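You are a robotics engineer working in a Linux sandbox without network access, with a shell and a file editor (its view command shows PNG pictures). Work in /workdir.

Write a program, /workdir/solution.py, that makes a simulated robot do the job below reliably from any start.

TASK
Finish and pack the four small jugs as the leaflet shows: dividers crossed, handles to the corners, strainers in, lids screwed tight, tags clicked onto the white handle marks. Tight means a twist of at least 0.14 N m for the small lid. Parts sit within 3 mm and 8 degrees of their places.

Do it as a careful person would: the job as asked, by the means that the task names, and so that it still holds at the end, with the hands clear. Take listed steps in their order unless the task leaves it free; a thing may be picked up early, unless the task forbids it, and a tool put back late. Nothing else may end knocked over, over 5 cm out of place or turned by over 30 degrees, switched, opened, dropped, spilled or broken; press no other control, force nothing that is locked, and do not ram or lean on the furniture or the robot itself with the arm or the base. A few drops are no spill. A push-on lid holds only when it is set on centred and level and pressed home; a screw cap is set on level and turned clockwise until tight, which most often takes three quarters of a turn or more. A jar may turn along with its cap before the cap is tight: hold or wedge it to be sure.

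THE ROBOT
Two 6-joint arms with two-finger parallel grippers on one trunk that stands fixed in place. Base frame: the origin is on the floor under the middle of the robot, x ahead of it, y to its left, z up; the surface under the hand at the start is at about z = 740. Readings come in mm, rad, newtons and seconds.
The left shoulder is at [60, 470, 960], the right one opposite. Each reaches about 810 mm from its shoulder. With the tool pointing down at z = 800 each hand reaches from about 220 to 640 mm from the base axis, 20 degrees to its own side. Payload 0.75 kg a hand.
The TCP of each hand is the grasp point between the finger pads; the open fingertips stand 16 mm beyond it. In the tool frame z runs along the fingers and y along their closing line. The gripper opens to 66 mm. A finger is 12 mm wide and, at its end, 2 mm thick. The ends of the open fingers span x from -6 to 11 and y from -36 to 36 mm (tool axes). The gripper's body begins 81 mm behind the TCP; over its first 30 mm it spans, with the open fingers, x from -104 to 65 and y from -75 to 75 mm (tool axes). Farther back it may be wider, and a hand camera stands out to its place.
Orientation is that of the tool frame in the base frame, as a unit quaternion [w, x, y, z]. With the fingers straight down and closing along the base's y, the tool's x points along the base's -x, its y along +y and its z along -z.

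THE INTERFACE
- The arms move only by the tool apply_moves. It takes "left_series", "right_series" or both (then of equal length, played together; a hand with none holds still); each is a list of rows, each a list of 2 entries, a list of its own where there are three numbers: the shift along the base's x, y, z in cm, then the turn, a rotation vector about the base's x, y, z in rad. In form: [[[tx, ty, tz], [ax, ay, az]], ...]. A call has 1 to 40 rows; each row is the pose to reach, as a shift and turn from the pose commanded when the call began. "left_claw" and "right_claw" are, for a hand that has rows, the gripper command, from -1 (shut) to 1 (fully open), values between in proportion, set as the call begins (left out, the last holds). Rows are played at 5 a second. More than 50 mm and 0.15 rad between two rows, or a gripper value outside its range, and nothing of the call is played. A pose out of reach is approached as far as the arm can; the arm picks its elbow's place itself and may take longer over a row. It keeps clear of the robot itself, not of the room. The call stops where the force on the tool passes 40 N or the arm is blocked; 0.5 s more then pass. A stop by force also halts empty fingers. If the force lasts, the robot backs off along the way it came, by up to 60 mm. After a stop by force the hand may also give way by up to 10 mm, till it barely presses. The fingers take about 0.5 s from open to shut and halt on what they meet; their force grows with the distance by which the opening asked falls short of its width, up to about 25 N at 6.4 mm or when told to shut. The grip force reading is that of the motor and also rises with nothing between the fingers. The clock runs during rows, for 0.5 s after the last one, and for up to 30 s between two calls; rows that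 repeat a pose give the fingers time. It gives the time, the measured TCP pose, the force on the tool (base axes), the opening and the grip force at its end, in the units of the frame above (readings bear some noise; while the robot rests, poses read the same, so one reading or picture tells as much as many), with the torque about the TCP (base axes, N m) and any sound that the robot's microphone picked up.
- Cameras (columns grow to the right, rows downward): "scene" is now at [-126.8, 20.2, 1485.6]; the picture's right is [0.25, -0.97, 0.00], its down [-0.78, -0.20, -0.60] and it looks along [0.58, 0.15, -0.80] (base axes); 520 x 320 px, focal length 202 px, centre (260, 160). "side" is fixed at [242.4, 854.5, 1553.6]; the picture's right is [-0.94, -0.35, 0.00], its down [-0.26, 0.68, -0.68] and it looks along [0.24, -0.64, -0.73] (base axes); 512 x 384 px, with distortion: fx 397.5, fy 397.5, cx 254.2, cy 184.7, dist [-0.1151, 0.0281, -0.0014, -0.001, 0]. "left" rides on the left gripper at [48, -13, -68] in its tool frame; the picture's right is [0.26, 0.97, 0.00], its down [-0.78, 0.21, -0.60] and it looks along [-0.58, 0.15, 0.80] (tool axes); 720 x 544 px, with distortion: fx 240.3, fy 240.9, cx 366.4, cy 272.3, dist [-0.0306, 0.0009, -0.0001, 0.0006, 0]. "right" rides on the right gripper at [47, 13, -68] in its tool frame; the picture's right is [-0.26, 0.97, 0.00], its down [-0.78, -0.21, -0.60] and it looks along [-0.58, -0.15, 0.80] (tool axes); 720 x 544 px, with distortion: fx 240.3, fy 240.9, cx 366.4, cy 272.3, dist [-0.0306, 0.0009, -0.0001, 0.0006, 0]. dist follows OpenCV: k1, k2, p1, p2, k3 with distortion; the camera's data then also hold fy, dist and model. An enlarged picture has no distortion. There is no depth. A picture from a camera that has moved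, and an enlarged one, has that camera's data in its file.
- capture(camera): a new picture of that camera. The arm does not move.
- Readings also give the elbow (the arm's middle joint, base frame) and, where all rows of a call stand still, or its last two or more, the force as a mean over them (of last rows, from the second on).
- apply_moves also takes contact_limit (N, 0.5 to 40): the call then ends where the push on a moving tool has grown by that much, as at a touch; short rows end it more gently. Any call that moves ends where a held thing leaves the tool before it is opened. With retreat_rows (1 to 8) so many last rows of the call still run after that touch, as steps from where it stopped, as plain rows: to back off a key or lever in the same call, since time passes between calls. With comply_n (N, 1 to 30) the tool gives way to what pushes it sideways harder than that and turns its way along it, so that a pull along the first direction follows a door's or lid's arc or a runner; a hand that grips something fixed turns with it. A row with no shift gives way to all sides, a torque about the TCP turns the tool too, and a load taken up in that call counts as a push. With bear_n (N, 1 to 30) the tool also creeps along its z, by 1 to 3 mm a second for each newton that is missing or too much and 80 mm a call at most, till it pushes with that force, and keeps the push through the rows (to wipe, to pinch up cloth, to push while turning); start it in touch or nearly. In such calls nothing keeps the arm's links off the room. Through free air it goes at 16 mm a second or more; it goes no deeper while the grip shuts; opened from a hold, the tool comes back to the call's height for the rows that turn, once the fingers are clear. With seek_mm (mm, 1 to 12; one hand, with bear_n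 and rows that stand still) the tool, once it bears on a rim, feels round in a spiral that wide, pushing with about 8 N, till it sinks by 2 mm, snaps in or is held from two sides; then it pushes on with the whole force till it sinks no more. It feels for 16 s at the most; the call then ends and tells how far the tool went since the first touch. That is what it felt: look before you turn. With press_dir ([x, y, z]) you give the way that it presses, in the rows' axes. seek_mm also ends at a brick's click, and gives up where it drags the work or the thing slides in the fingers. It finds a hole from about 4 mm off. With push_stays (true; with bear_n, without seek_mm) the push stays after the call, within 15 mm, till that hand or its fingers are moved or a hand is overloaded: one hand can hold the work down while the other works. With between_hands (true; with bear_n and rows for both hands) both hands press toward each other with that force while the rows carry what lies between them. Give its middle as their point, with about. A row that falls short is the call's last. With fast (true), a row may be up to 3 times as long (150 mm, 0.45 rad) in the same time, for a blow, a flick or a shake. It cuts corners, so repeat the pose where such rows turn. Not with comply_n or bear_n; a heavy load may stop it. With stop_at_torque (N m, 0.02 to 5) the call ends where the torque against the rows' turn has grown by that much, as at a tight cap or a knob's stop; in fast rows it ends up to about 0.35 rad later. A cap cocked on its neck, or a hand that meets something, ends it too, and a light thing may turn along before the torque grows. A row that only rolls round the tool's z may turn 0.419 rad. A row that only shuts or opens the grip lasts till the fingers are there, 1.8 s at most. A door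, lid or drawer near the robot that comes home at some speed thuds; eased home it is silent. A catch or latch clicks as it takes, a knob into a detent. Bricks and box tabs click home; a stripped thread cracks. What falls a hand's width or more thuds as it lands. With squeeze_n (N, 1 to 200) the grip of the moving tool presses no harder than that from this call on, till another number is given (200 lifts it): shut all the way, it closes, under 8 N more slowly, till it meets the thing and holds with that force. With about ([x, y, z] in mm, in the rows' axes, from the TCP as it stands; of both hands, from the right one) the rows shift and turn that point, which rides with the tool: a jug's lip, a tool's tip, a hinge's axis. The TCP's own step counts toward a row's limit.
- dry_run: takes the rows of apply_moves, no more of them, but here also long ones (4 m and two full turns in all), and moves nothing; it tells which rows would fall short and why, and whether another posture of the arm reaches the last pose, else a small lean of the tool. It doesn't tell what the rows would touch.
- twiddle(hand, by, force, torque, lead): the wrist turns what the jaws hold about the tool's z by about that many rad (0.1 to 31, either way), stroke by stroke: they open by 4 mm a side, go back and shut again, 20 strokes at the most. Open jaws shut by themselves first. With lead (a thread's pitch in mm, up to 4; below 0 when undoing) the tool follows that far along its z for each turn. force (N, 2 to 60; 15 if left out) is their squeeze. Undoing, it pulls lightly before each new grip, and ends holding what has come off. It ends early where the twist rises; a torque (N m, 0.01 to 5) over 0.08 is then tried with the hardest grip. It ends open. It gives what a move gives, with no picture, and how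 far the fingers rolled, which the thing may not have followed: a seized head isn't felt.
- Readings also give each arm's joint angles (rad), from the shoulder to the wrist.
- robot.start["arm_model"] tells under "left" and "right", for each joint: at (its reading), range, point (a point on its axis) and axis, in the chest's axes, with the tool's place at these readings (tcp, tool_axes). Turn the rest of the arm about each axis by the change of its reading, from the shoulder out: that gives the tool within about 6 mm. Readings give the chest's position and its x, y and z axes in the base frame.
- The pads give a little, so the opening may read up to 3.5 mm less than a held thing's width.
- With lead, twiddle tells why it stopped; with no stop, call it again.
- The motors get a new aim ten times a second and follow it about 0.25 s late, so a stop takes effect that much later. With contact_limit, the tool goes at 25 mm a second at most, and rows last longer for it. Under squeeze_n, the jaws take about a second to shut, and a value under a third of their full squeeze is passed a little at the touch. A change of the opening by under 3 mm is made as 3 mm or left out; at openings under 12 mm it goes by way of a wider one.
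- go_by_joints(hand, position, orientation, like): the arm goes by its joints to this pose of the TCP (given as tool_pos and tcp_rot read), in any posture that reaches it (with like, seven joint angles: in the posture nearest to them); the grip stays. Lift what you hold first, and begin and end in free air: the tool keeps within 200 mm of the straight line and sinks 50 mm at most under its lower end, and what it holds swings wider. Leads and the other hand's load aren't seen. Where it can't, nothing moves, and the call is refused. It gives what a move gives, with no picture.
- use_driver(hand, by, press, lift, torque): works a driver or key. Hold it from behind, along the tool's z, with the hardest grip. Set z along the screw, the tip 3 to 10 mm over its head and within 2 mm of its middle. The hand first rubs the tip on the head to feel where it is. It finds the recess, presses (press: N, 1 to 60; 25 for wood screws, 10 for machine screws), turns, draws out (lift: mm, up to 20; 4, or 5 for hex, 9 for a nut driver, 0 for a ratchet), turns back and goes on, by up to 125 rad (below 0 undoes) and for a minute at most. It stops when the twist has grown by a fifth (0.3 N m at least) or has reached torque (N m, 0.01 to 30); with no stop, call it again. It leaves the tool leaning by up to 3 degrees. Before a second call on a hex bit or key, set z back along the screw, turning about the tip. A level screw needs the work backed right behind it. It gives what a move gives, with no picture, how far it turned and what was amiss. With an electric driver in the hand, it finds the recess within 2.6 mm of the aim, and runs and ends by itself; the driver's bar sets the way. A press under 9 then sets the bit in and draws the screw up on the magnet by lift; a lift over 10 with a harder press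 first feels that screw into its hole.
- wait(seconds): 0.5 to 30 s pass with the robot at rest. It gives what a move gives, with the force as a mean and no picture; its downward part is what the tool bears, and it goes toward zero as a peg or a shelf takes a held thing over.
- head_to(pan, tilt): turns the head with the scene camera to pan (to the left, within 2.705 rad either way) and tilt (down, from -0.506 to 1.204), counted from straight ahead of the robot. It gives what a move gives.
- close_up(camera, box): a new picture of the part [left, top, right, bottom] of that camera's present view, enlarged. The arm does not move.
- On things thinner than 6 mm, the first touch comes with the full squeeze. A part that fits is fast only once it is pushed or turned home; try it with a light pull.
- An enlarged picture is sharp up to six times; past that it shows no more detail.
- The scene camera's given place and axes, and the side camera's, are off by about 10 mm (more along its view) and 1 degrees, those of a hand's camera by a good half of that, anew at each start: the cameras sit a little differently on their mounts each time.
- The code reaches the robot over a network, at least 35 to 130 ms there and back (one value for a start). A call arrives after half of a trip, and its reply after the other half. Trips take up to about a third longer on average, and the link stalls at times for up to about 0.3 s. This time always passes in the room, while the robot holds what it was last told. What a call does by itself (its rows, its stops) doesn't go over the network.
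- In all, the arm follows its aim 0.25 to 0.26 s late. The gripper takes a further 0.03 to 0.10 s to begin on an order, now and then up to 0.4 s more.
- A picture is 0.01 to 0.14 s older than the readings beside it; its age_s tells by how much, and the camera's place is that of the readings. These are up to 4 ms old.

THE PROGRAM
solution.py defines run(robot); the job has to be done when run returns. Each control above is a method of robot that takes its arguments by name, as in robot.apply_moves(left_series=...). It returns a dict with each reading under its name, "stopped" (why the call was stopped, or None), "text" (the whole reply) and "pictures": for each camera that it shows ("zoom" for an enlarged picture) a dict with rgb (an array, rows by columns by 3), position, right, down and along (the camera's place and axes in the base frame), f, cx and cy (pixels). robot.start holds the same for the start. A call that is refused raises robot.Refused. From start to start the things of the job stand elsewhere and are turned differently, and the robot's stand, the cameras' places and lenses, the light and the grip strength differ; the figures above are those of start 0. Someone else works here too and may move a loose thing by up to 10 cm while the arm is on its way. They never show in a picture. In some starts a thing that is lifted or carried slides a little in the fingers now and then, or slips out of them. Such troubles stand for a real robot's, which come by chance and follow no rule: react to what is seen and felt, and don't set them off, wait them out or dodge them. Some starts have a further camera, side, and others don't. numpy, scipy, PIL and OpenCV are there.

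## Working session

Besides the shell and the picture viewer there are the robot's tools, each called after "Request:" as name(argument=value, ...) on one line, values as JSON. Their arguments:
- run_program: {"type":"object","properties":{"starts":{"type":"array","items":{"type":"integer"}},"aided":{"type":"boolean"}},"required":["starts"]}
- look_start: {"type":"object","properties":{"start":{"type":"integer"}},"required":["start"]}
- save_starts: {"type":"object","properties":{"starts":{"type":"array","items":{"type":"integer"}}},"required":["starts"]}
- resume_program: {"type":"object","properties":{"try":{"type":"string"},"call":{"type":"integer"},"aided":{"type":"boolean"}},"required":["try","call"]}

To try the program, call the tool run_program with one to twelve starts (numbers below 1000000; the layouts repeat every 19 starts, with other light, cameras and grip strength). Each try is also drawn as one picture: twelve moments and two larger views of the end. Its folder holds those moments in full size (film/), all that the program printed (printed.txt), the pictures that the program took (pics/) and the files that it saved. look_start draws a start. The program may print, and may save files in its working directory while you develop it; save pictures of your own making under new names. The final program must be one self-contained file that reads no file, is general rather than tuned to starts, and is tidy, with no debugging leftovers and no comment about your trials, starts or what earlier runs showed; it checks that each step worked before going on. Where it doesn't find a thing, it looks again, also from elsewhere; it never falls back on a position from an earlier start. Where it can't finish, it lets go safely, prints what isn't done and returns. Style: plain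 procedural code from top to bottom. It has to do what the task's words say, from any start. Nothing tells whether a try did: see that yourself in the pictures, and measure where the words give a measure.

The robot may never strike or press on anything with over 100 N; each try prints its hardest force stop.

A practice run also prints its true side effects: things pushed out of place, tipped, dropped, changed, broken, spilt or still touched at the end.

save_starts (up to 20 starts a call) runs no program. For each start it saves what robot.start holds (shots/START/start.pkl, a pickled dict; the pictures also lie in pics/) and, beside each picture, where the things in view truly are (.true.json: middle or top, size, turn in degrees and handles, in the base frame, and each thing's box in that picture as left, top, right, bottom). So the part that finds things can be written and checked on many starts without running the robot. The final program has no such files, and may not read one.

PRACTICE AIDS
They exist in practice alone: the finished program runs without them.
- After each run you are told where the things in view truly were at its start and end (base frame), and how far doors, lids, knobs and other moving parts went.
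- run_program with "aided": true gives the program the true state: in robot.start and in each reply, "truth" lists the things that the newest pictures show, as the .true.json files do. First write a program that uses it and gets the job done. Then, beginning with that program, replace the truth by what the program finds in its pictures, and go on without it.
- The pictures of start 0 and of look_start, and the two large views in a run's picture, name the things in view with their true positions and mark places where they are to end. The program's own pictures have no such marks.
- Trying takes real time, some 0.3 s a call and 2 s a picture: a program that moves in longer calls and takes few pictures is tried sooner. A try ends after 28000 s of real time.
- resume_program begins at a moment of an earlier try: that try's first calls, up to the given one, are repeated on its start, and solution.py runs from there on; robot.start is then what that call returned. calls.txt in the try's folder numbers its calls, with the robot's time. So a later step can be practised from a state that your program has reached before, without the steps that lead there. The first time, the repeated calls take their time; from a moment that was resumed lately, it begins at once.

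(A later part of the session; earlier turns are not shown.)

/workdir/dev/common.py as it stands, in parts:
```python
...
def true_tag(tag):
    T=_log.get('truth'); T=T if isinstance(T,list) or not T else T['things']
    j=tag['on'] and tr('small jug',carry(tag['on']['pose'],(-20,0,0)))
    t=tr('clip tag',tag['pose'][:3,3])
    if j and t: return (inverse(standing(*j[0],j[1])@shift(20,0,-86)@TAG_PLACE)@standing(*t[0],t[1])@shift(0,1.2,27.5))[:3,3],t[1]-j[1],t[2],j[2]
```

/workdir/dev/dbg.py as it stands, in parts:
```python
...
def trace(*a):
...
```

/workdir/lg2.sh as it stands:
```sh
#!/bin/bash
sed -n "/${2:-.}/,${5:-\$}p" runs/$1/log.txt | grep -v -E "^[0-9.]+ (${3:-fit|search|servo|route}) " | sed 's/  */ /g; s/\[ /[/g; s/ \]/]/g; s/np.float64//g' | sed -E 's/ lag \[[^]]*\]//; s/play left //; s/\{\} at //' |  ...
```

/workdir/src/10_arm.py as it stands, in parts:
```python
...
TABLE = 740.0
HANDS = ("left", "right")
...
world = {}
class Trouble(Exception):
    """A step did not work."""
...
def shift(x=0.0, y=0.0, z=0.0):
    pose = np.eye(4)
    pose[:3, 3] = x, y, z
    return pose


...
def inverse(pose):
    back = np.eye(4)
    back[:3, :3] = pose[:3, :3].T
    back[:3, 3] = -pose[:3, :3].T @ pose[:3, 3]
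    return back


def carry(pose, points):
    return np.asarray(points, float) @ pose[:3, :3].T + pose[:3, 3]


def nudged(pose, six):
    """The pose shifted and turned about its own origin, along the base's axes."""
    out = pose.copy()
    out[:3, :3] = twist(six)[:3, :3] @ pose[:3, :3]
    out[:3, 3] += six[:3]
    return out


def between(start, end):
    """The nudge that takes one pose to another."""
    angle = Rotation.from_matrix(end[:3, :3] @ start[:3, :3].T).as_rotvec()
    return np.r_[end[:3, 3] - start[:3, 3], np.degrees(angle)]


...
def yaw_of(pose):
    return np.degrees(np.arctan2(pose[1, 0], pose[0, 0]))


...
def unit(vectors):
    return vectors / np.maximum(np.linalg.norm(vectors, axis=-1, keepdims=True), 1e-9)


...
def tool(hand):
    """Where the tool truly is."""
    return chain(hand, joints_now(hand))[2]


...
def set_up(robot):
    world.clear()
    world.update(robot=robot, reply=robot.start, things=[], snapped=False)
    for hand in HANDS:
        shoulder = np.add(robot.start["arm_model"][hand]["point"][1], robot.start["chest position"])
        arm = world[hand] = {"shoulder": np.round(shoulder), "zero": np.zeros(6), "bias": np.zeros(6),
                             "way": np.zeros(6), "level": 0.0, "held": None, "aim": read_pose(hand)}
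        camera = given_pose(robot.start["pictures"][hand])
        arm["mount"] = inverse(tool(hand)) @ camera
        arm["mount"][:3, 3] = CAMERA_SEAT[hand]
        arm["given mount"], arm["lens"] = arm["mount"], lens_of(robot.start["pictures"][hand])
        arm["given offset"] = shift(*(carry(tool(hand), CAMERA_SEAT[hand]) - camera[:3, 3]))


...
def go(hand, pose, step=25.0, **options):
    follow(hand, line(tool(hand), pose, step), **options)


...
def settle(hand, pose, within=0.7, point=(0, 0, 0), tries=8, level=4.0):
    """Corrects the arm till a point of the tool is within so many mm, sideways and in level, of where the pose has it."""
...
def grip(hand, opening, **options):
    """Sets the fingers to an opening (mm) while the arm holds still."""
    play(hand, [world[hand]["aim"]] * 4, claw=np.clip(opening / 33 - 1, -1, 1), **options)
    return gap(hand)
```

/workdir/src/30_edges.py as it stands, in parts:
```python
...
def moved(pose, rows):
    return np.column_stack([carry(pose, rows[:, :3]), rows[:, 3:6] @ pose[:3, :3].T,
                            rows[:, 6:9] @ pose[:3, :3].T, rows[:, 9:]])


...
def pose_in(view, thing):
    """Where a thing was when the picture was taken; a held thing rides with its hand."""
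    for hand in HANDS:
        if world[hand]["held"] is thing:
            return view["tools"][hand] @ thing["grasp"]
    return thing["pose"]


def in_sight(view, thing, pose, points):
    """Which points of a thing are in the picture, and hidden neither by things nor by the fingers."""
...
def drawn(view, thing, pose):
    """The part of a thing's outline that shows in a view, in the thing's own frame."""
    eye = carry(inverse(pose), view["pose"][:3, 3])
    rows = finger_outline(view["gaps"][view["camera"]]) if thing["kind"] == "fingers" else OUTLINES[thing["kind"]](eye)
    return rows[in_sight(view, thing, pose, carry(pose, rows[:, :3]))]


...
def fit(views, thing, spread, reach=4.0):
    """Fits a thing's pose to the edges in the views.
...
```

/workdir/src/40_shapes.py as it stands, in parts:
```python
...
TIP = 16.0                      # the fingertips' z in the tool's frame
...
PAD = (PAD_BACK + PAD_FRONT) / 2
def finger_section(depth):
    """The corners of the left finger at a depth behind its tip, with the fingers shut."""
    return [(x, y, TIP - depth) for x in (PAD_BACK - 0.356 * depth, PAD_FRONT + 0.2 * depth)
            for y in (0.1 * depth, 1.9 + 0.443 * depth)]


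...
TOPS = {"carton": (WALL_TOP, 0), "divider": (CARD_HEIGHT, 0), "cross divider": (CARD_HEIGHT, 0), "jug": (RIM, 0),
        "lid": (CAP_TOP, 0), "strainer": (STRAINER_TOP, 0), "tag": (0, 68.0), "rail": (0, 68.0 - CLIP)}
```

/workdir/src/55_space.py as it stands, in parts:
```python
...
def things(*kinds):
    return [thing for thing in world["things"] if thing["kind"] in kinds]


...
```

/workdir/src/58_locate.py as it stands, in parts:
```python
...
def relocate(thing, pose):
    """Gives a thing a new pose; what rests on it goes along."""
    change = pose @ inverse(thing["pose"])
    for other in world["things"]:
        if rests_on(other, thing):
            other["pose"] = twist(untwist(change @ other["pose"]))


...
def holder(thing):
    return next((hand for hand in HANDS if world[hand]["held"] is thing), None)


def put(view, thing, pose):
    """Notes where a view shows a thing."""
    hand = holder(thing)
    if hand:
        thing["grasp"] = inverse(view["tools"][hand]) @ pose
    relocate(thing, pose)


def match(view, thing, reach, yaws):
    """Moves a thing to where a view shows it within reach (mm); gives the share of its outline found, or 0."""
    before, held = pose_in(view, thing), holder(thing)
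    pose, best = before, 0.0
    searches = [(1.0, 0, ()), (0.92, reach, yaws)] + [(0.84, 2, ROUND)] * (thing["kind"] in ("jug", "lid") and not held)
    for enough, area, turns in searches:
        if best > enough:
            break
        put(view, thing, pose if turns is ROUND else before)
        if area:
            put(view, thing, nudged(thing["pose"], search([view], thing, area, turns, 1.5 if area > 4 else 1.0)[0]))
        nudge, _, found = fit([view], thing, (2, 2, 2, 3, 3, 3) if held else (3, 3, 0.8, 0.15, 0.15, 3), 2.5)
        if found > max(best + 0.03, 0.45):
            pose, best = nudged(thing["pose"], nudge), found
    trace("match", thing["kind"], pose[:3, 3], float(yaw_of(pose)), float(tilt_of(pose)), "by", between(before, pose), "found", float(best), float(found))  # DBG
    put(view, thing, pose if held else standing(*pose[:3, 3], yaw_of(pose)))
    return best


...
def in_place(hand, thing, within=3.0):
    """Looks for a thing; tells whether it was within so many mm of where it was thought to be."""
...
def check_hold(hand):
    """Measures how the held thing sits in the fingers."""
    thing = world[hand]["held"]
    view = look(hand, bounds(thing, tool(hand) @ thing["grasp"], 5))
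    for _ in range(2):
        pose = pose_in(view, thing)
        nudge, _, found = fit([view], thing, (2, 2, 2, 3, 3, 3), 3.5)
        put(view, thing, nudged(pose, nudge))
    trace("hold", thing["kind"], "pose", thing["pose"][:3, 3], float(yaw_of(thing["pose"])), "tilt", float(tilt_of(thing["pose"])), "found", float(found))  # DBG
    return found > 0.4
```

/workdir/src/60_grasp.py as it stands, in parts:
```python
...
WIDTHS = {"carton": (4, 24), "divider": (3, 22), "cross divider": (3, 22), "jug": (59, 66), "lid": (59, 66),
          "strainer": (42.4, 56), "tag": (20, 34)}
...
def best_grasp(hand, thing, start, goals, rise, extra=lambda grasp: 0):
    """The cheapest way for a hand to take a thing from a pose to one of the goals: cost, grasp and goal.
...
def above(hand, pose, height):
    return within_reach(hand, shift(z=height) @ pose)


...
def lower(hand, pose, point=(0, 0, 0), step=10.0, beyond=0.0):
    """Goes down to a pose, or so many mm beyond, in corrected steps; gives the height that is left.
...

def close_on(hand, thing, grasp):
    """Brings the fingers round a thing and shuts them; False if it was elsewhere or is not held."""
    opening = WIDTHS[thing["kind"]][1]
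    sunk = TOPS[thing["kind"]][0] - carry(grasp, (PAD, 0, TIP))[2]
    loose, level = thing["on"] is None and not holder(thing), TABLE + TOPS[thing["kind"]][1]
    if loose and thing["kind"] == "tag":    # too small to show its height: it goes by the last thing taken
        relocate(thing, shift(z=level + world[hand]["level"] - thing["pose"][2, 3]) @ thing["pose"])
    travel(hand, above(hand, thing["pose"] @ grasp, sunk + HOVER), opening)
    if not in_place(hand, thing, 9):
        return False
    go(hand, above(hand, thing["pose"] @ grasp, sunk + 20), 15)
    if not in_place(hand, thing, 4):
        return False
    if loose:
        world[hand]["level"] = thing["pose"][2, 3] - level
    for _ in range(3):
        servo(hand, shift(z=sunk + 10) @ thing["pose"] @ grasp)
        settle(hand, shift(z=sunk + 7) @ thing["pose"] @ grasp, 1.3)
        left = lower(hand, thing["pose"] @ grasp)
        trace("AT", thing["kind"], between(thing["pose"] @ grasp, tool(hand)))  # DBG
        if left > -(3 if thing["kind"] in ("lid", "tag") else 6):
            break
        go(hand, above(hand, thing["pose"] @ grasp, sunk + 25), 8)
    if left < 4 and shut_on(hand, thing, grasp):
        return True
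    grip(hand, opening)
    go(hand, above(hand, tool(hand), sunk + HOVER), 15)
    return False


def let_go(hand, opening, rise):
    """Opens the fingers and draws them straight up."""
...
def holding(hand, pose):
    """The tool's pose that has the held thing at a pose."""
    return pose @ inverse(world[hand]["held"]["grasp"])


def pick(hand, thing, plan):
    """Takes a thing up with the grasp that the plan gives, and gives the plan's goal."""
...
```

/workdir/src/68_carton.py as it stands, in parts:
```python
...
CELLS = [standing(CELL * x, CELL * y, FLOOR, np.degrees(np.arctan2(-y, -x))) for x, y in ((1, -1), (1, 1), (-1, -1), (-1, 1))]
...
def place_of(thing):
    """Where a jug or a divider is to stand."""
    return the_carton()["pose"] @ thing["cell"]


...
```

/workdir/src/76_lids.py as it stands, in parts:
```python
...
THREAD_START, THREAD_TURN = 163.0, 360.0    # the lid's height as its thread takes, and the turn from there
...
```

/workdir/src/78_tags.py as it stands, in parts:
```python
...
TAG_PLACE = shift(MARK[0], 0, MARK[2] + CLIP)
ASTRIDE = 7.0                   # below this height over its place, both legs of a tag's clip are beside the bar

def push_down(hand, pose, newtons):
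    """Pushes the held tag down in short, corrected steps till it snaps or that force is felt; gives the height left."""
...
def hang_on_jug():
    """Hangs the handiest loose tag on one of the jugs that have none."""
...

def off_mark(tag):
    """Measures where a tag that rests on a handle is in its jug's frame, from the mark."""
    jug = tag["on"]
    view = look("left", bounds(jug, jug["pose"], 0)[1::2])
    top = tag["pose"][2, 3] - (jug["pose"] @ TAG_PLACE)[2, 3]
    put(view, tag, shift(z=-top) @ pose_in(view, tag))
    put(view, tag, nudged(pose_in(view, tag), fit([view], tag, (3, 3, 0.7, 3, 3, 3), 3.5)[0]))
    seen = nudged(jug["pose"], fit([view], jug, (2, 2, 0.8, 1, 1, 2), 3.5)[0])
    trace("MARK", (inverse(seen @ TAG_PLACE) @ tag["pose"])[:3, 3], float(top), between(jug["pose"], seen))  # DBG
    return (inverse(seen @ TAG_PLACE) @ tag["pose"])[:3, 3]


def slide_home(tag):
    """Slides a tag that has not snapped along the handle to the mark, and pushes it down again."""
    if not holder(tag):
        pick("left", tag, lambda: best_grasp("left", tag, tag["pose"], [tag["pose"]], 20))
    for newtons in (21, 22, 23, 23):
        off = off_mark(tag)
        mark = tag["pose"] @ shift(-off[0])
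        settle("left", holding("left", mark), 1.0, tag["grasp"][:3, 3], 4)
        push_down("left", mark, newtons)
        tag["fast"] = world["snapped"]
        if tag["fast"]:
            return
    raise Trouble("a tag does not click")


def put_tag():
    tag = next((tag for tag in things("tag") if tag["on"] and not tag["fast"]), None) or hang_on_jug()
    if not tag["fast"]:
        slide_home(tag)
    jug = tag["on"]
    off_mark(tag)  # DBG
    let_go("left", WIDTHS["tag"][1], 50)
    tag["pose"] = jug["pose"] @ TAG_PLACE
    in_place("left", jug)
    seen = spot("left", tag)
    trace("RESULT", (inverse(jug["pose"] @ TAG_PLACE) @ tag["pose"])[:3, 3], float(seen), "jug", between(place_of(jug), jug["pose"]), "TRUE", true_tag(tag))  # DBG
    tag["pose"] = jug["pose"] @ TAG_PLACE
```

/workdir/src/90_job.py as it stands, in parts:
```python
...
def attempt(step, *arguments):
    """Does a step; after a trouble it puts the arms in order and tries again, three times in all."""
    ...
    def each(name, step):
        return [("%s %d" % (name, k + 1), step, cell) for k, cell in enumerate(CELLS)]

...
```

```bash
cd /workdir; cat src/68_carton.py src/70_dividers.py src/72_jugs.py src/74_strainers.py src/76_lids.py src/90_job.py; cat mk.py dev/full.py
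```

```text
# ---------------------------------------------------------------- the carton

# The cells in the order of filling, farthest from the left arm first, as places in the carton.
CELLS = [standing(CELL * x, CELL * y, FLOOR, np.degrees(np.arctan2(-y, -x))) for x, y in ((1, -1), (1, 1), (-1, -1), (-1, 1))]
FARTHEST = 562.0                # from the left shoulder to a jug whose lid the upright tool reaches


def the_carton():
    return things("carton")[0]


def overreach(pose):
    """By how much a cell of the carton at this pose is too far away."""
    return max(np.linalg.norm((pose @ cell)[:2, 3] - world["left"]["shoulder"][:2]) for cell in CELLS) - FARTHEST


def pulls(carton):
    """Short, free shifts of the carton toward the left arm, the best first."""
    others = cKDTree(np.concatenate([carry(thing["pose"], DOTS[thing["kind"]]) for thing in world["things"]
                                     if not rests_on(thing, carton)]))
    walls = carry(carton["pose"], LOAD_DOTS["carton"])

    def cost(way):
        over, length = overreach(shift(*way) @ carton["pose"]), np.linalg.norm(way)
        return length + 5 * max(0, over + 10) + 100 * (over > 0) + 60 * (length > 45)

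    ways = sorted((length * way for length in range(14, 170, 6) for way in radial(range(90, 200, 10))), key=cost)
    return [way for way in ways[:120] if min(others.query(walls + share * way)[0].min() for share in (0.5, 1)) > 14]


def draw_carton_near():
    """Slides the carton toward the left arm by its wall, if a cell is out of that arm's reach."""
    carton = the_carton()

    def plan():
        for way in pulls(carton)[:12:3]:
            def off_centre(grasp):
                return abs(np.cross(unit(way), (carton["pose"] @ grasp)[:3, 3] - carton["pose"][:3, 3])[2]) / 15

            best = best_grasp("left", carton, carton["pose"], [shift(*way) @ carton["pose"]], 50, off_centre)
            if best[0] < np.inf:
                return best
        return np.inf, None, None

    for _ in range(2):
        if world["left"]["held"] or overreach(carton["pose"]) < 0 or plan()[0] == np.inf:
            return
        goal, height = pick("left", carton, plan), carton["pose"][2, 3]
        go("left", holding("left", goal), 6)
        relocate(carton, shift(z=height - carton["pose"][2, 3]) @ carton["pose"])
        let_go("left", 20, 90)
        in_place("left", carton)
        trace("PULLED", between(goal, carton["pose"]), float(overreach(carton["pose"])))  # DBG


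def place_of(thing):
    """Where a jug or a divider is to stand."""
    return the_carton()["pose"] @ thing["cell"]


def plan_in_carton(thing):
    return best_grasp("left", thing, thing["pose"], [place_of(thing)], WALL_TOP + 8 if thing["on"] is None else 12)


def release_in_carton(thing):
    relocate(thing, shift(z=place_of(thing)[2, 3] - thing["pose"][2, 3]) @ thing["pose"])
    thing["on"] = the_carton()
    let_go("left", WIDTHS[thing["kind"]][1], 85)


def stand(thing):
    """Lets the held jug or divider down on its place from just above it."""
    foot = thing["grasp"][:3, 3]
    servo("left", holding("left", place_of(thing) @ shift(1, 0, 10)), foot)
    settle("left", holding("left", place_of(thing) @ shift(z=5)), 0.8, foot, 10, 3.5)
    trace("LEFT", between(place_of(thing), thing["pose"]))  # DBG
    release_in_carton(thing)


def off_place(thing):
    """Looks from above at a jug or a divider in the carton; gives how far it is off, 8 degrees counting as 3 mm."""
    away = (tool("left") - thing["pose"])[:3, 3]
    if np.hypot(*away[:2]) > 70 or away[2] < TOPS[thing["kind"]][0] + 45:
        cost, grasp, _ = plan_in_carton(thing)
        if cost == np.inf:
            raise Trouble("a %s in the carton is out of reach" % thing["kind"])
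        travel("left", above("left", thing["pose"] @ grasp, 85), WIDTHS[thing["kind"]][1])
    in_place("left", the_carton())
    in_place("left", thing)
    off = inverse(place_of(thing)) @ thing["pose"]
    trace("OFF", thing["kind"], off[:3, 3], float(yaw_of(off)))  # DBG
    return max(np.hypot(*off[:2, 3]), np.hypot(*(off @ shift(-20))[:2, 3] + (20, 0)), abs(yaw_of(off)) * 3 / 8)


def centre(thing, within):
    """Measures how a jug or a divider stands in the carton, and sets it right where it is off."""
    for attempt in range(5):
        if not holder(thing):
            if off_place(thing) < within + (2.8 - within) * attempt / 4:
                return
            pick("left", thing, lambda: plan_in_carton(thing))
            go("left", above("left", tool("left"), 12), 4)
        check_hold("left")
        stand(thing)
    raise Trouble("a %s does not stay on its place" % thing["kind"])


# ---------------------------------------------------------------- dividers

def divider_cells(divider):
    first = -90 if divider["kind"] == "divider" else 0
    return [standing(0, 0, FLOOR, first + flip) for flip in (0, 180)]


def fetch_divider(divider):
    """The right hand takes a divider by one end and passes it to the left one, which holds it near its middle."""
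    meetings = [standing(340, 30, 885, yaw) for yaw in (90, -90)]

    def by_near_end(grasp):
        pads = carry(grasp, (PAD, 0, 4))
        return 0 if abs(pads[0]) > 90 and carry(divider["pose"], pads)[1] < divider["pose"][1, 3] else np.inf

    def left_plan():
        places = [the_carton()["pose"] @ cell for cell in divider_cells(divider)]
        return best_grasp("left", divider, divider["pose"], places, 110)

    if not holder(divider):
        pick("right", divider, lambda: best_grasp("right", divider, divider["pose"], meetings, 0, by_near_end))
        go("right", above("right", tool("right"), 30), 10)
    hover("right", lambda: min(meetings, key=lambda pose: holding("right", pose)[1, 3]))
    place = pick("left", divider, left_plan)
    divider["cell"] = min(divider_cells(divider), key=lambda cell: np.abs(the_carton()["pose"] @ cell - place).sum())
    let_go("right", 24, 45)
    rest("right")


def insert_divider(divider):
    """One lower corner goes in first and is set against its wall; then the other one follows."""
    corner, rim = shift(CARD_LENGTH), WALL_TOP - FLOOR

    def posed(along, height, tilt):
        return place_of(divider) @ shift(along, 0, height) @ corner @ turn("y", tilt) @ inverse(corner)

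    for _ in range(3):
        hover("left", lambda: posed(-5, rim + 25, 4), the_carton())
        foot = divider["grasp"][:3, 3]
        settle("left", holding("left", posed(-5, rim + 10, 4)), 1.2, foot)
        lower("left", holding("left", posed(-5, rim - 8, 4)), foot)
        settle("left", holding("left", posed(1.5, rim - 10, 4)), 1.0, foot, 3)
        servo("left", holding("left", posed(1.5, rim - 12, 2)), foot)
        servo("left", holding("left", posed(1.5, rim - 14, 0)), foot)
        look("left")  # DBG
        left = lower("left", holding("left", posed(0, 0, 0)), foot, 14, 6)
        check_hold("left")
        trace("LEFT", float(left), between(place_of(divider), divider["pose"]))  # DBG
        if max(left, (divider["pose"] - place_of(divider))[2, 3]) < 6 and tilt_of(divider["pose"]) < 4:
            release_in_carton(divider)
            return
        go("left", above("left", tool("left"), rim + 25 - left), 10)
    raise Trouble("a divider does not go down into the carton")


def put_divider(divider):
    if divider["on"] is None:
        if holder(divider) != "left":
            fetch_divider(divider)
        insert_divider(divider)
    centre(divider, 2.4)


# ---------------------------------------------------------------- jugs

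def jug_in(cell):
    return next((jug for jug in things("jug") if jug["on"] and jug["cell"] is cell), None)


def insert_jug(cell):
    """Takes the handiest loose jug and lets it down into a cell, with its handle to the corner."""
    rim, jug = WALL_TOP - FLOOR, world["left"]["held"]
    if jug is None:
        loose = [jug for jug in things("jug") if jug["on"] is None]
        for jug in loose:
            jug["cell"] = cell
        jug = min(loose, key=lambda jug: plan_in_carton(jug)[0])
        pick("left", jug, lambda: plan_in_carton(jug))
        go("left", above("left", tool("left"), 30), 8)
        check_hold("left")
    hover("left", lambda: place_of(jug) @ shift(3.5, 0, rim + 22), the_carton())
    foot = jug["grasp"][:3, 3]
    settle("left", holding("left", place_of(jug) @ shift(3.5, 0, rim + 8)), 2.0, foot)
    if lower("left", holding("left", place_of(jug) @ shift(3.5, 0, 20)), foot, 16) > 12:
        raise Trouble("a jug does not go down into its cell")
    check_hold("left")
    spot("left", the_carton())
    stand(jug)


def put_jug(cell):
    if jug_in(cell) is None:
        insert_jug(cell)
    centre(jug_in(cell), 2.0)


# ---------------------------------------------------------------- strainers

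def part_of(jug, kind):
    return next((part for part in things(kind) if part["on"] is jug), None)


def insert_strainer(jug):
    """The strainer's body is led into the neck; its flange is let go just over the rim."""
    strainer, goal = fetch("strainer", lambda: [jug["pose"] @ standing(0, 0, SEAT + 33, yaw) for yaw in range(0, 360, 30)], 35)
    yaw = yaw_of(inverse(jug["pose"]) @ goal)

    def posed(z):
        return jug["pose"] @ standing(0, 0, z, yaw)

    for _ in range(3):
        hover("left", lambda: posed(RIM + 14), jug)
        foot = strainer["grasp"][:3, 3]
        release = RIM + 4 - carry(inverse(strainer["grasp"]), finger_section(0))[:, 2].min()
        settle("left", holding("left", posed(NECK + 10)), 1.0, foot, level=7)
        left = lower("left", holding("left", posed(release)), foot)
        trace("LEFT", float(left), between(posed(release), strainer["pose"]))  # DBG
        if left < 12:
            let_go("left", 52, 45)
            strainer["pose"], strainer["on"] = posed(SEAT), jug
            return
        go("left", above("left", tool("left"), 25), 8)
    raise Trouble("a strainer does not go into its jug")


def put_strainer(cell):
    jug = jug_in(cell)
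    if part_of(jug, "strainer") is None:
        insert_strainer(jug)
    strainer = part_of(jug, "strainer")
    in_place("left", jug)
    seat = strainer["pose"]
    seen = spot("left", strainer)
    trace("RESULT", between(seat, strainer["pose"]), float(seen))  # DBG
    off, strainer["pose"] = between(seat, strainer["pose"]), seat
    if not seen or np.linalg.norm(off[:3]) > 4:
        raise Trouble("a strainer does not sit in its jug")


# ---------------------------------------------------------------- lids

THREAD_START, THREAD_TURN = 163.0, 360.0    # the lid's height as its thread takes, and the turn from there
SNUG, TIGHT = 0.17, 0.34                    # N m as read; the wrist's friction adds up to 0.05


def wrist(hand):
    return np.degrees(read_joints(hand)[5])


def roll(degrees, step, **options):
    """Turns the left tool clockwise about its own axis; gives the angle by which it went."""
    aim, count, before = world["left"]["aim"], int(np.ceil(degrees / step)), wrist("left")
    stopped = play("left", [aim @ turn("z", degrees * k / count) for k in range(1, count + 1)], **options)
    return wrist("left") - before, stopped


def twist_felt():
    return world["reply"]["left_moment"][2]


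def set_lid_on(jug):
    """Sets a lid level into a jug's mouth, turned so that its lever will end over the handle."""
    def posed(z):
        return jug["pose"] @ standing(0, 0, z, THREAD_TURN)

    def upright_and_wound_back(grasp):
        wound = np.degrees(joints_for("left", posed(THREAD_START) @ grasp)[5])
        return np.inf if tilt_of(grasp) > 1 else max(0, wound) / 60

    lid, _ = fetch("lid", lambda: [posed(THREAD_START + 8)], 12, upright_and_wound_back)
    for _ in range(4):
        hover("left", lambda: posed(RIM + 18), jug)
        foot = lid["grasp"][:3, 3]
        settle("left", holding("left", posed(RIM + 7)), 0.8, foot)
        left = lower("left", holding("left", posed(THREAD_START)), foot, 6, 5)
        trace("LEFT", float(left), between(posed(THREAD_START), lid["pose"]))  # DBG
        if left < 4:
            lid["on"], lid["turned"] = jug, 0.0
            return
        go("left", above("left", tool("left"), 12), 5)
    raise Trouble("a lid does not go into its jug")


def release_lid(lid):
    """Lets go of a lid that sits in its jug."""
    jug = lid["on"]
    lid["pose"] = standing(*carry(jug["pose"], (0, 0, THREAD_START - min(lid["turned"], THREAD_TURN) / 120)), yaw_of(lid["pose"]))
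    pose, world["left"]["held"] = lid["pose"], None
    let_go("left", 66, 58)
    lid["pose"] = pose


def regrip(lid):
    """Takes a lid that sits in its jug anew, upright and with the wrist wound back."""
    def plan():
        upright = [grasp for grasp, _ in grasps("lid") if tilt_of(grasp) < 1]
        return 0, min(upright, key=lambda grasp: wrapped(np.degrees(joints_for("left", lid["pose"] @ grasp)[5]) - 15)), None

    if holder(lid):
        release_lid(lid)
    pick("left", lid, plan)


def tighten(lid):
    """Screws a lid down till it stops. The hand presses on it, so that the jug stands firm on its place."""
    axis, lead = place_of(lid["on"])[:2, 3], np.zeros(2)

    def press(newtons):
        now = tool("left")
        lead[:] = np.clip(lead + 0.5 * (axis - now[:2, 3]), -6, 6)
        bear("left", pointing((*(axis + lead), now[2, 3]), yaw_of(now) + 180), -newtons * UP)

    fresh = holder(lid) and np.hypot(*lid["grasp"][:2, 3]) < 2 and tilt_of(lid["grasp"]) < 2
    firm, stop_at, snug_at = False, -np.inf, np.inf
    for _ in range(90):
        ahead = THREAD_TURN - lid["turned"]
        if not fresh or wrist("left") > 160 or (ahead < 200 and wrist("left") + ahead > 140 and not firm):
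            regrip(lid)
            fresh, firm, lead[:] = True, False, 0
        if ahead > 30 and twist_felt() < SNUG:
            press(7)
            went, _ = roll(min(60, ahead - 25, 166 - wrist("left")), 8, stop_at_torque=0.2)
            firm = False
        else:
            if not firm:
                press(10)
            went, _ = roll(4 if twist_felt() < SNUG else 2, 2)
            firm = True
        lid["turned"] += went
        trace("TURN", float(lid["turned"]), "twist", float(twist_felt()), "Fz", float(force("left")[2]), lid["pose"][:3, 3])  # DBG
        snug_at = min(snug_at, lid["turned"]) if twist_felt() > SNUG else np.inf
        if twist_felt() > TIGHT or (lid["turned"] > snug_at + 35 and twist_felt() > SNUG + 0.04):
            if lid["turned"] > THREAD_TURN - 8 or lid["turned"] < stop_at + 10:
                return
            stop_at, fresh = lid["turned"], False
    raise Trouble("a lid does not get tight")


def put_lid(cell):
    jug = jug_in(cell)
    if part_of(jug, "lid") is None:
        draw_carton_near()
        set_lid_on(jug)
    lid = part_of(jug, "lid")
    if not lid.get("tight"):
        tighten(lid)
        release_lid(lid)
        in_place("left", lid)
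        seen = lid["pose"]
        in_place("left", jug)
        trace("RESULT", between(jug["pose"], seen), "jug", between(place_of(jug), jug["pose"]))  # DBG
        lid["pose"], lid["tight"] = standing(*carry(jug["pose"], (0, 0, THREAD_START - 3)), yaw_of(seen)), True
    centre(jug, 2.2)


# ---------------------------------------------------------------- the job

def recover():
    """Sees what the hands still hold, lifts them clear, and looks for what they have lost."""
    lost = []
    for hand in HANDS:
        world["reply"] = world["robot"].wait(seconds=0.5)
        thing = world[hand]["held"]
        if thing and not fits_grip(hand, thing):
            world[hand]["held"] = None
            lost.append((hand, thing))
        elif thing and thing["kind"] == "lid" and thing["on"]:
            release_lid(thing)
        elif thing and (thing["kind"] == "carton" or thing["on"]):
            let_go(hand, WIDTHS[thing["kind"]][1], 60)
        if world[hand]["held"] is None and gap(hand) < 20:
            grip(hand, 24)
        go(hand, clear_above(hand, tool(hand)), 10)
    for hand, thing in lost:
        if thing["on"] is None:
            relocate(thing, standing(*thing["pose"][:2, 3], TABLE + TOPS[thing["kind"]][1], yaw_of(thing["pose"])))
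            in_place(hand, thing)
    thing = world["right"]["held"]
    if thing and "divider" not in thing["kind"]:
        set_down("right", thing["from"])


def attempt(step, *arguments):
    """Does a step; after a trouble it puts the arms in order and tries again, three times in all."""
    for tries in range(3):
        try:
            if tries:
                recover()
            return step(*arguments)
        except Trouble as trouble:
            print("Trouble:", trouble)
            trace("TROUBLE", trouble)  # DBG
    raise Trouble("three tries have failed")


def leave():
    """Sets down what the hands hold, and takes them away from the work."""
    for hand in HANDS:
        try:
            thing = world[hand]["held"]
            if thing:
                set_down(hand, thing["from"])
            rest(hand)
        except Trouble as trouble:
            print("Trouble:", trouble)


def steps():
    """The steps of the job in their order: what each one is called, its function and its arguments."""
    def each(name, step):
        return [("%s %d" % (name, k + 1), step, cell) for k, cell in enumerate(CELLS)]

    return ([("finding the parts", lambda: take_stock(calibrate())),
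             ("carton within reach", draw_carton_near),
             ("divider", lambda: put_divider(things("divider")[0])),
             ("cross divider", lambda: put_divider(things("cross divider")[0])),
             ("carton within reach", draw_carton_near)]
            + each("jug", put_jug) + each("strainer", put_strainer) + each("lid", put_lid)
            + each("tag", lambda _: put_tag()) + each("last look at jug", lambda cell: centre(jug_in(cell), 2.0)))


def run(robot):
    set_up(robot)
    to_do = steps()
    try:
        for name, *step in list(to_do):
            attempt(*step)
            to_do.pop(0)
    except (Trouble, robot.Refused) as trouble:
        print("Stopped: %s. Not done: %s." % (trouble, ", ".join(step[0] for step in to_do)))
    leave()
#!/usr/bin/env python
"""mk.py main.py [checkpoint.pkl] : dev build;  mk.py final : final build"""
import sys,glob,base64,pickle,re
src=''.join(open(f).read() for f in sorted(glob.glob('src/*.py')))
if sys.argv[1]=='final':
    out=''.join(l for l in src.splitlines(True) if not l.rstrip().endswith('# DBG'))
else:
    out=src+open('dev/dbg.py').read()+open('dev/common.py').read()
    extra=[a for a in sys.argv[2:] if '=' in a]; sys.argv=[a for a in sys.argv if '=' not in a]
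    if len(sys.argv)>2:
        b=open(sys.argv[2],'rb').read(); out+='_RESUME=%r\n'%base64.b64encode(b).decode(); print('resume at call',pickle.loads(b)['call'])
    out+=open(sys.argv[1]).read()+''.join(e+'\n' for e in extra)
compile(out,'solution.py','exec'); open('solution.py','w').write(out); print(len(out.splitlines()),'lines')
import traceback as _tb
def report():
    """true state, where the aid gives it"""
    T=_log.get('truth')
    if T: trace('TRUTH',*[(t['name'][-5:],t['centre'],t['yaw'],t['tilt']) for t in (T if isinstance(T,list) else T['things'])])
def run(robot):
    d=begin(robot); to_do=steps(); first=world.get('step',_FIRST if d else 0)
    if d and 'step' not in world and first>=9:
        name_cells()
    for h in HANDS: world[h].setdefault('level',2.3*(h=='left'))
    for t in world['things']: t.setdefault('from',t['pose'])
    for j in things('jug'):
        if 'cell' in j: j['cell']=min(CELLS,key=lambda c:np.abs(c-j['cell']).sum())
    try:
        for k,(name,*step) in enumerate(to_do):
            if k<first or k in _SKIP: continue
            if k>=_LAST: break
            trace('STEP',k,name,'real %d'%(_time.time()-_log['t0']),'cpu %d'%_time.process_time())
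            attempt(*step); world['step']=k+1; checkpoint('s%02d'%(k+1))
        print('done',int(world['reply']['t']))
    except (Trouble,robot.Refused) as t:
        print('STOPPED at',k,name,t); trace('STOPPED',_tb.format_exc())
    except Exception:
        print('CRASH at',k,name,_tb.format_exc()[-600:]); trace('CRASH',_tb.format_exc()); return
    leave(); trace('END','real %d'%(_time.time()-_log['t0']),'cpu %d'%_time.process_time())
import os as _os
_FIRST,_LAST,_SKIP=13,99,()
```

```bash
cd /workdir; python - <<'EOF'
import re
def sub(f,a,b,n=1):
    s=open(f).read(); assert s.count(a)>=1,(f,a); open(f,'w').write(s.replace(a,b) if n==0 else s.replace(a,b,n))
sub('src/10_arm.py','"way": np.zeros(6), "level": 0.0, "held"','"way": np.zeros(6), "held"')
# composite outline
sub('src/30_edges.py','''    """The part of a thing's outline that shows in a view, in the thing's own frame."""''','''    """The part of a thing's outline that shows in a view, in the thing's own frame; a jug's includes its tight lid."""''')
sub('src/30_edges.py','''    return rows[in_sight(view, thing, pose, carry(pose, rows[:, :3]))]
''','''    rows = rows[in_sight(view, thing, pose, carry(pose, rows[:, :3]))]
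    for lid in world["things"]:
        if lid["on"] is thing and lid.get("tight"):
            seat = inverse(thing["pose"]) @ lid["pose"]
            rows = np.r_[rows, moved(seat, drawn(view, lid, pose @ seat))]
    return rows
''')
sub('src/76_lids.py','''(0, 0, THREAD_START - 3)), yaw_of(seen))''','''(0, 0, THREAD_END)), yaw_of(seen))''')
sub('src/76_lids.py','''SNUG, TIGHT = 0.17''','''THREAD_END = 159.5
SNUG, TIGHT = 0.17''')
# match / check_hold
sub('src/58_locate.py','''    pose, best = before, 0.0
''','''    pose, best = before, 0.0
    spread = (2, 2, 2, 3, 3, 3) if held else (3, 3, 0.05 if thing["kind"] in ("tag", "rail") else 0.8, 0.15, 0.15, 3)
''')
sub('src/58_locate.py','''fit([view], thing, (2, 2, 2, 3, 3, 3) if held else (3, 3, 0.8, 0.15, 0.15, 3), 2.5)''','''fit([view], thing, spread, 2.5)''')
sub('src/58_locate.py','''    """Measures how the held thing sits in the fingers."""''','''    """Measures how the held thing sits in the fingers. A tag's tilt and distance show poorly, so they are kept if they fit."""''')
sub('src/58_locate.py','''    for _ in range(2):
        pose = pose_in(view, thing)
        nudge, _, found = fit([view], thing, (2, 2, 2, 3, 3, 3), 3.5)
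        put(view, thing, nudged(pose, nudge))
''','''    for spread in [(0.1, 0.1, 3, 0.2, 0.2, 0.2)] * (thing["kind"] == "tag") + [(2, 2, 2, 3, 3, 3)] * 2:
        pose = pose_in(view, thing)
        nudge, _, found = fit([view], thing, spread, 3.5)
        put(view, thing, nudged(pose, nudge))
        if spread[0] < 1 and found > 0.6:
            break
''')
# rail touch
sub('src/60_grasp.py','''def close_on(hand, thing, grasp):''','''def feel_rail(hand, tag, grasp):
    """Touches the rail beside a tag with shut fingers, since the pictures tell their height poorly."""
    rail, pose = things("rail")[0], tag["pose"] @ grasp
    inward = unit((rail["pose"] - tag["pose"])[:3, 3] @ rail["pose"][:3, :1]) * rail["pose"][:3, 0]
    way = tag["pose"][:3, 3] + 16 * inward - carry(pose, (PAD, 0, TIP))
    way[2] = rail["pose"][2, 3] - carry(pose, finger_section(0))[:, 2].min()
    go(hand, above(hand, shift(*way) @ pose, 20), 12, claw=-1.0)
    height = lower(hand, shift(*way) @ pose, (PAD, 0, TIP), 6, 13)
    trace("RAIL", hand, float(rail["pose"][2, 3] + height - TABLE - TOPS["rail"][1]), float(height))  # DBG
    if height > -11:
        for thing in things("rail", "tag"):
            if thing["on"] is None:
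                relocate(thing, shift(z=height) @ thing["pose"])
    go(hand, above(hand, tool(hand), 20), 12)
    grip(hand, WIDTHS["tag"][1])
    return height > -11


def close_on(hand, thing, grasp):''')
sub('src/60_grasp.py','''    loose, level = thing["on"] is None and not holder(thing), TABLE + TOPS[thing["kind"]][1]
    if loose and thing["kind"] == "tag":    # too small to show its height: it goes by the last thing taken
        relocate(thing, shift(z=level + world[hand]["level"] - thing["pose"][2, 3]) @ thing["pose"])
''','')
sub('src/60_grasp.py','''    go(hand, above(hand, thing["pose"] @ grasp, sunk + 20), 15)
    if not in_place(hand, thing, 4):
        return False
    if loose:
        world[hand]["level"] = thing["pose"][2, 3] - level
''','''    on_rail = thing["kind"] == "tag" and thing["on"] is None
    if on_rail and not feel_rail(hand, thing, grasp):
        return False
    go(hand, above(hand, thing["pose"] @ grasp, sunk + 20), 15)
    if not in_place(hand, thing, 9 if on_rail else 4):
        return False
''')
s=open('src/78_tags.py').read()
i=s.index('def off_mark')
s=s[:i]+'''def slide_home(tag):
    """Pushes a tag that has not snapped down again, and then farther out and in along the handle."""
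    if not holder(tag):
        pick("left", tag, lambda: best_grasp("left", tag, tag["pose"], [tag["pose"]], 20))
    start = tag["on"]["pose"] @ TAG_PLACE
    for along in (0, -4, 4, -8, 8):
        level = shift(z=(tag["pose"] - start)[2, 3] + 1)
        settle("left", holding("left", level @ start @ shift(along)), 1.2, tag["grasp"][:3, 3], 4)
        push_down("left", start @ shift(along), 24)
        tag["fast"] = world["snapped"]
        if tag["fast"]:
            return
    raise Trouble("a tag does not click")


def put_tag(count):
    """Sees to it that so many tags have clicked on."""
    if sum(tag.get("fast", False) for tag in things("tag")) >= count:
        return
    tag = next((tag for tag in things("tag") if tag["on"] and not tag["fast"]), None) or hang_on_jug()
    if not tag["fast"]:
        slide_home(tag)
    jug = tag["on"]
    trace("HOME", (inverse(jug["pose"] @ TAG_PLACE) @ tag["pose"])[:3, 3])  # DBG
    let_go("left", WIDTHS["tag"][1], 50)
    tag["pose"] = jug["pose"] @ TAG_PLACE
    in_place("left", jug)
    trace("RESULT", "jug", between(place_of(jug), jug["pose"]), "TRUE", true_tag(tag))  # DBG
'''
s=s.replace('ASTRIDE = 7.0 ','ASTRIDE = 6.5 ')
open('src/78_tags.py','w').write(s)
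sub('src/90_job.py','''    def each(name, step):
        return [("%s %d" % (name, k + 1), step, cell) for k, cell in enumerate(CELLS)]
''','''    def each(name, step, arguments=CELLS):
        return [("%s %d" % (name, k + 1), step, argument) for k, argument in enumerate(arguments)]
''')
sub('src/90_job.py','each("tag", lambda _: put_tag())','each("tag", put_tag, (1, 2, 3, 4))')
sub('src/90_job.py','''        for name, *step in list(to_do):
            attempt(*step)
            to_do.pop(0)
''','''        while to_do:
            attempt(*to_do[0][1:])
            to_do.pop(0)
''')
sub('dev/full.py',"    for h in HANDS: world[h].setdefault('level',2.3*(h=='left'))\n","")
EOF
cat dev/common.py dev/dbg.py; cat lp.sh; python mk.py dev/full.py runs/040_start0/cp_s18.pkl '_SKIP=(20,)' '_LAST=24'
```

```text
def packed():
    c=things('carton')[0]
    return [min(things('jug'),key=lambda j:np.linalg.norm((j['pose']-c['pose']@cell)[:3,3])) for cell in CELLS]
def tr(name,near):
    if 'truth' not in _log: return None
    T=[t for t in _log['truth'] if t['name']==name] if isinstance(_log['truth'],list) else [t for t in _log['truth']['things'] if t['name']==name]
    if not T: return None
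    t=min(T,key=lambda t:np.linalg.norm(np.array(t['centre'][:2])-near[:2])); return [t[k] for k in t if k not in ('name','box','size')]
def said():
    return [l for l in world['reply']['text'].split('\n') if not l.startswith(("t:", "left", "right", "chest", "head"))] or ''
def name_cells():
    for j,cell in zip(packed(),CELLS): j['cell']=cell
def true_tag(tag):
    T=_log.get('truth'); T=T if isinstance(T,list) or not T else T['things']
    j=tag['on'] and tr('small jug',carry(tag['on']['pose'],(-20,0,0)))
    t=tr('clip tag',tag['pose'][:3,3])
    if j and t: return (inverse(standing(*j[0],j[1])@shift(20,0,-86)@TAG_PLACE)@standing(*t[0],t[1])@shift(0,1.2,27.5))[:3,3],t[1]-j[1],t[2],j[2]


import pickle as _pickle, time as _time
_log = {"n": 0, "f": None, "t0": _time.time()}
def _fmt(a):
    if isinstance(a, np.ndarray): return np.array2string(a, precision=2, suppress_small=True, max_line_width=250).replace("\n", "")
    if isinstance(a, float): return "%.2f" % a
    return str(a)
def trace(*a):
    if _log.get("off"):
        if _log["off"] == "print": print(*map(_fmt, a))
        return
    if _log["f"] is None: _log["f"] = open("log.txt", "w")
    r = world["reply"]
    if a[0] == "play":
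        h = a[1]; _log["calls"] = _log.get("calls", 0) + 1
        extra = [l for l in r["text"].split("\n") if not l.startswith(("t:", "left", "right", "chest", "head"))]
        a = a + ("at", tool(h)[:3, 3], "lag", between(world[h]["aim"], read_pose(h)), "F", r[h + "_ft_force"], "M", r[h + "_moment"], "gap", gap(h), r[h + "_gripper_force"], extra or "")
    _log["f"].write("%.1f " % r.get("t", -1) + " ".join(map(_fmt, a)) + "\n"); _log["f"].flush()
def keep(view):
    if _log.get("off"): return
    _log["n"] += 1; view["n"] = _log["n"]
    st = {k: world[k] for k in world if k not in ("robot", "reply", "cov")}
    _pickle.dump({"view": dict(view, rgb=cv2.imencode(".png", view["rgb"])[1]), "world": st, "reply": {k: v for k, v in world["reply"].items() if k not in ("pictures", "arm_model")}}, open("v%03d.pkl" % _log["n"], "wb"))
    trace("view", _log["n"], view["camera"])
import faulthandler as _fh
_LIMIT = 6000
def _watch():
    if _log.get("off"): return
    if _time.time() - _log["t0"] > _LIMIT: raise SystemExit("watchdog: total time")
    _fh.dump_traceback_later(240, exit=True)
class _Counted:
    """counts calls, keeps truth"""
    def __init__(s, robot): s._r = robot; s.start = robot.start; s.Refused = robot.Refused
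    def __getattr__(s, name):
        f = getattr(s._r, name)
        def call(**kw):
            _watch(); r = f(**kw); _log["call"] = _log.get("call", 0) + 1
            if r.get("truth"): _log["truth"] = r["truth"]
            _log["last"] = r
            return r
        return call
def checkpoint(name):
    if _log.get("off"): return
    st = {k: world[k] for k in world if k not in ("robot", "reply", "cov")}
    _pickle.dump({"world": st, "call": _log.get("call", 0), "n": _log["n"], "reply": {k: v for k, v in world["reply"].items() if k not in ("pictures", "arm_model")}}, open("cp_%s.pkl" % name, "wb"))
    trace("checkpoint", name, "call", _log.get("call", 0))
def begin(robot):
    """dev entry: set up afresh or from an embedded checkpoint"""
    _watch(); robot = _Counted(robot)
    if _RESUME is None:
        set_up(robot); return None
    import base64
    d = _pickle.loads(base64.b64decode(_RESUME)); world.clear(); world.update(d["world"]); world.update(robot=robot, reply=d["reply"])
    _log["call"] = d["call"]; _log["n"] = d["n"]
    return d
_RESUME = None
#!/bin/bash
./lt.sh $1 "${2:-.}" ${3:-150} | sed 's/^[0-9]*\.[0-9] //' | awk '/^PUSH/{gsub(/[\[\]]/,""); printf "%d@(%.1f %.1f %.1f)%s ", $4,$5,$6,$7,($8=="True"?"SNAP":""); next}{print}' | grep -v "^checkpoint" | cut -c1-600
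resume at call 781
2261 lines
```

```bash
cd /workdir; python mk.py dev/full.py runs/040_start0/cp_s18.pkl '_SKIP=(20,21)'
```

```text
resume at call 781
2260 lines
```

Request:
resume_program(try="040_start0", call=781, aided=true)

```text
start 0: the program ran to its end; ended at 1344 s after 270 calls; force stops 1, the hardest at 40 N; side effects: fin tag is still touched; picture: runs/042_start0/film.png
truly, at the start (base frame, mm): display carton middle [489.0, 194.0, 790.0], turned -90.0 degrees; card divider middle [535.0, -90.0, 785.0], turned -90.0 degrees; card divider middle [618.0, -72.0, 785.0], turned -99.0 degrees; small jug middle [383.0, 412.0, 826.0], turned -2.0 degrees; tea strainer middle [404.0, 26.0, 767.0], turned -86.0 degrees; small jug middle [353.0, 533.0, 826.0], turned -5.0 degrees; tea strainer middle [407.0, -57.0, 767.0], turned -103.0 degrees; small jug middle [566.0, 418.0, 826.0], turned 19.0 degrees; tea strainer middle [412.0, -131.0, 767.0], turned -92.0 degrees; small jug middle [632.0, 583.0, 826.0], turned -9.0 degrees; tea strainer middle [515.0, -258.0, 767.0], turned -88.0 degrees; small lid middle [311.0, 36.0, 756.0], turned 38.0 degrees; clip tag middle [460.0, -14.0, 780.0], turned -90.0 degrees; small lid middle [311.0, -52.0, 756.0], turned 32.0 degrees; clip tag middle [460.0, -68.0, 780.0], turned -90.0 degrees; small lid middle [312.0, -141.0, 756.0], turned 43.0 degrees
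truly, at the end (base frame, mm): display carton middle [485.0, 193.0, 790.0], turned -91.0 degrees; card divider middle [486.0, 192.0, 789.0], turned -91.0 degrees; card divider middle [487.0, 193.0, 789.0], turned -1.0 degrees; small jug middle [551.0, 121.0, 830.0], turned 135.0 degrees; tea strainer middle [537.0, 136.0, 876.0], turned -158.0 degrees; small jug middle [417.0, 127.0, 830.0], turned 40.0 degrees; small jug middle [553.0, 261.0, 830.0], turned -134.0 degrees; small jug middle [419.0, 262.0, 830.0], turned -48.0 degrees; small lid middle [427.0, 135.0, 920.0], turned 40.0 degrees; clip tag middle [398.0, 286.0, 889.0], turned -49.0 degrees; small lid middle [544.0, 252.0, 920.0], turned -134.0 degrees; clip tag middle [456.0, -66.0, 815.0], turned -87.0 degrees; small lid middle [428.0, 253.0, 920.0], turned -47.0 degrees; clip tag middle [460.0, -122.0, 780.0], turned -90.0 degrees; small lid middle [311.0, -277.0, 756.0], turned 32.0 degrees; clip tag middle [460.0, -176.0, 780.0], turned -90.0 degrees
Trouble: a tag does not go on the rail
Trouble: a tag does not go on the rail
Trouble: the right arm was stopped: stopped in row 4 (right hand): the force on the tool passed its limit at 40 N (the readings are from after the stop); the commanded pose is now the measured one
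STOPPED at 18 tag 2 three tries have failed
Trouble: a tag does not go on the rail
```

```bash
cd /workdir; cat lt.sh; ./lp.sh 042_start0 . 170 | head -70
```

```text
#!/bin/bash
./lg2.sh $1 "${2:-.}" 'fit|search|servo|route|play|view|match|hold|found' ${3:-130} | awk '/TURN/{printf "%d:%s/%d ", $3,$5,$7; next}{print}'
STEP 18 tag 2 real 0 cpu 0
PLAN tag [458. -70. 808.] 8.82
PICK right tag 7.68 [-5.06 0. 6.41] lean 8.00 yaw -0.00
RAIL right 0.94 0.94
AT tag [-0.88 -1.15 1. -0.4 0.11 0.02]
1@(0.9 -0.6 15.9) 1@(1.6 -0.6 15.9) 1@(-1.5 -0.7 11.2) 4@(0.9 -0.9 10.6) 2@(1.0 -0.6 10.3) 5@(0.9 -0.5 10.0) 8@(1.1 -0.4 9.8) 14@(1.0 -0.6 9.3) 0@(0.7 -0.1 17.4) 1@(1.2 -0.7 14.8) 1@(0.0 -1.0 12.0) 0@(0.3 -0.8 10.9) 4@(0.4 -0.8 10.4) 5@(0.3 -0.6 10.3) 11@(0.7 -0.7 8.6) -2@(-0.4 -0.6 14.3) -1@(0.0 -0.5 12.0) 1@(-0.1 -0.7 11.4) 7@(-0.1 -0.5 10.8) 14@(1.1 -0.9 10.0) 0@(-2.4 -1.4 12.9) 9@(-0.5 -1.7 10.5) TROUBLE a tag does not go on the rail
-1@(-0.2 0.9 10.2) 1@(0.1 0.8 10.1) 7@(0.2 1.1 9.7) 8@(-0.0 1.3 9.3) 12@(-0.0 1.3 9.0) -1@(-1.8 0.5 16.6) -2@(-1.3 0.2 18.8) 1@(0.7 0.1 16.5) 2@(0.2 0.5 14.2) 2@(0.4 0.3 10.4) 6@(0.3 0.9 9.6) 10@(-0.1 1.2 9.3) -1@(1.0 -0.3 11.3) 1@(-0.6 0.8 11.1) 3@(0.1 1.2 10.0) 8@(-0.1 1.6 9.4) 12@(-0.4 1.6 8.9) -2@(0.2 0.3 10.2) 4@(0.0 0.4 9.8) 7@(-0.1 0.5 9.4) 6@(-0.6 0.6 9.4) 7@(-0.7 0.5 9.3) 15@(-0.9 0.5 8.7) TROUBLE a tag does not go on the rail
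-2@(0.3 0.2 10.2) 1@(-0.9 0.4 10.0) 2@(-1.3 0.5 9.6) 4@(-1.2 0.4 9.6) 10@(-1.0 0.7 9.1) 3@(-1.4 -0.3 12.9) 4@(-1.1 0.1 9.9) 9@(-1.1 0.0 9.5) 16@(-0.9 0.3 8.7) -1@(-0.4 0.6 10.3) 0@(-0.2 0.7 10.0) 2@(-0.3 0.7 9.7) 6@(0.2 0.9 9.4) 11@(-0.1 1.3 8.9) -1@(-3.6 -0.8 11.6) 1@(-3.0 -0.7 10.4) 4@(-0.2 -0.6 9.7) 8@(-0.3 -0.1 9.2) 7@(-0.7 -0.2 9.2) 17@(-0.9 0.2 8.7) TROUBLE the right arm was stopped: stopped in row 4 (right hand): the force on the tool passed its limit at 40 N (the readings are from after the stop); the comman
STOPPED Traceback (most recent call last):
 File "solution.py", line 2251, in run
 attempt(*step); world['step']=k+1; checkpoint('s%02d'%(k+1))
 ~~~~~~~^^^^^^^
 File "solution.py", line 2120, in attempt
 raise Trouble("three tries have failed")
<run_path>.Trouble: three tries have failed

2@(-3.2 0.1 17.7) 1@(0.9 0.7 11.4) 0@(-0.8 0.5 11.5) 4@(-0.4 0.7 9.7) 11@(-0.4 0.8 9.1) END real 201 cpu 11
```

```bash
cd /workdir; ./lg2.sh 042_start0 . 'fit|search|servo|route|play' 170 | head -48 | grep -v PUSH
```

```text
1077.3 STEP 18 tag 2 real 0 cpu 0
1077.3 PLAN tag [458. -70. 808.] 8.82
1084.1 PICK right tag 7.68 [-5.06 0. 6.41] lean 8.00 yaw -0.00
1088.7 view 171 right
1088.7 match tag [455.95 -69.75 808.] -90.14 0.00 by [-2.05 0.25 -0. -0. -0. -0.14] found 0.69 0.69
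1097.4 RAIL right 0.94 0.94
1101.3 view 172 right
1101.3 match tag [455.21 -70.83 808.94] -89.72 0.00 by [-0.74 -1.07 0. -0. -0. 0.42] found 0.79 0.80
1105.7 AT tag [-0.88 -1.15 1. -0.4 0.11 0.02]
1116.3 view 173 right
1116.3 hold tag pose [466.49 -21.97 884.28] 88.62 tilt 2.36 found 0.72
1116.3 view 174 right
1116.3 match rail [456.26 -96.43 806.45] -90.54 0.02 by [0.26 -0.43 0. 0.01 0.01 0.46] found 0.90 0.90
1121.0 view 175 right
1121.0 hold tag pose [464.51 -23.41 836.76] 89.73 tilt 0.30 found 0.71
1121.0 view 176 right
1121.0 match rail [456.26 -96.29 806.45] -90.54 0.00 by [-0. 0.15 0. 0. 0. 0.] found 0.92 0.92
1126.5 view 177 right
1136.1 view 178 right
1138.5 view 179 right
1138.5 hold tag pose [463.63 -21.81 838.32] 89.24 tilt 0.02 found 0.74
1138.5 view 180 right
1138.5 match rail [456.14 -96.3 806.45] -90.55 0.01 by [-0.12 -0.01 0. 0.01 0. -0.01] found 0.91 0.91
1143.6 view 181 right
1152.5 view 182 right
1154.0 view 183 right
1154.0 hold tag pose [456.83 -21.02 835.84] 86.60 tilt 0.98 found 0.67
1154.0 view 184 right
1154.0 match rail [455.89 -96.83 806.45] -90.53 0.00 by [-0.25 -0.54 0. 0. 0. 0.02] found 0.90 0.90
1156.4 view 185 right
```

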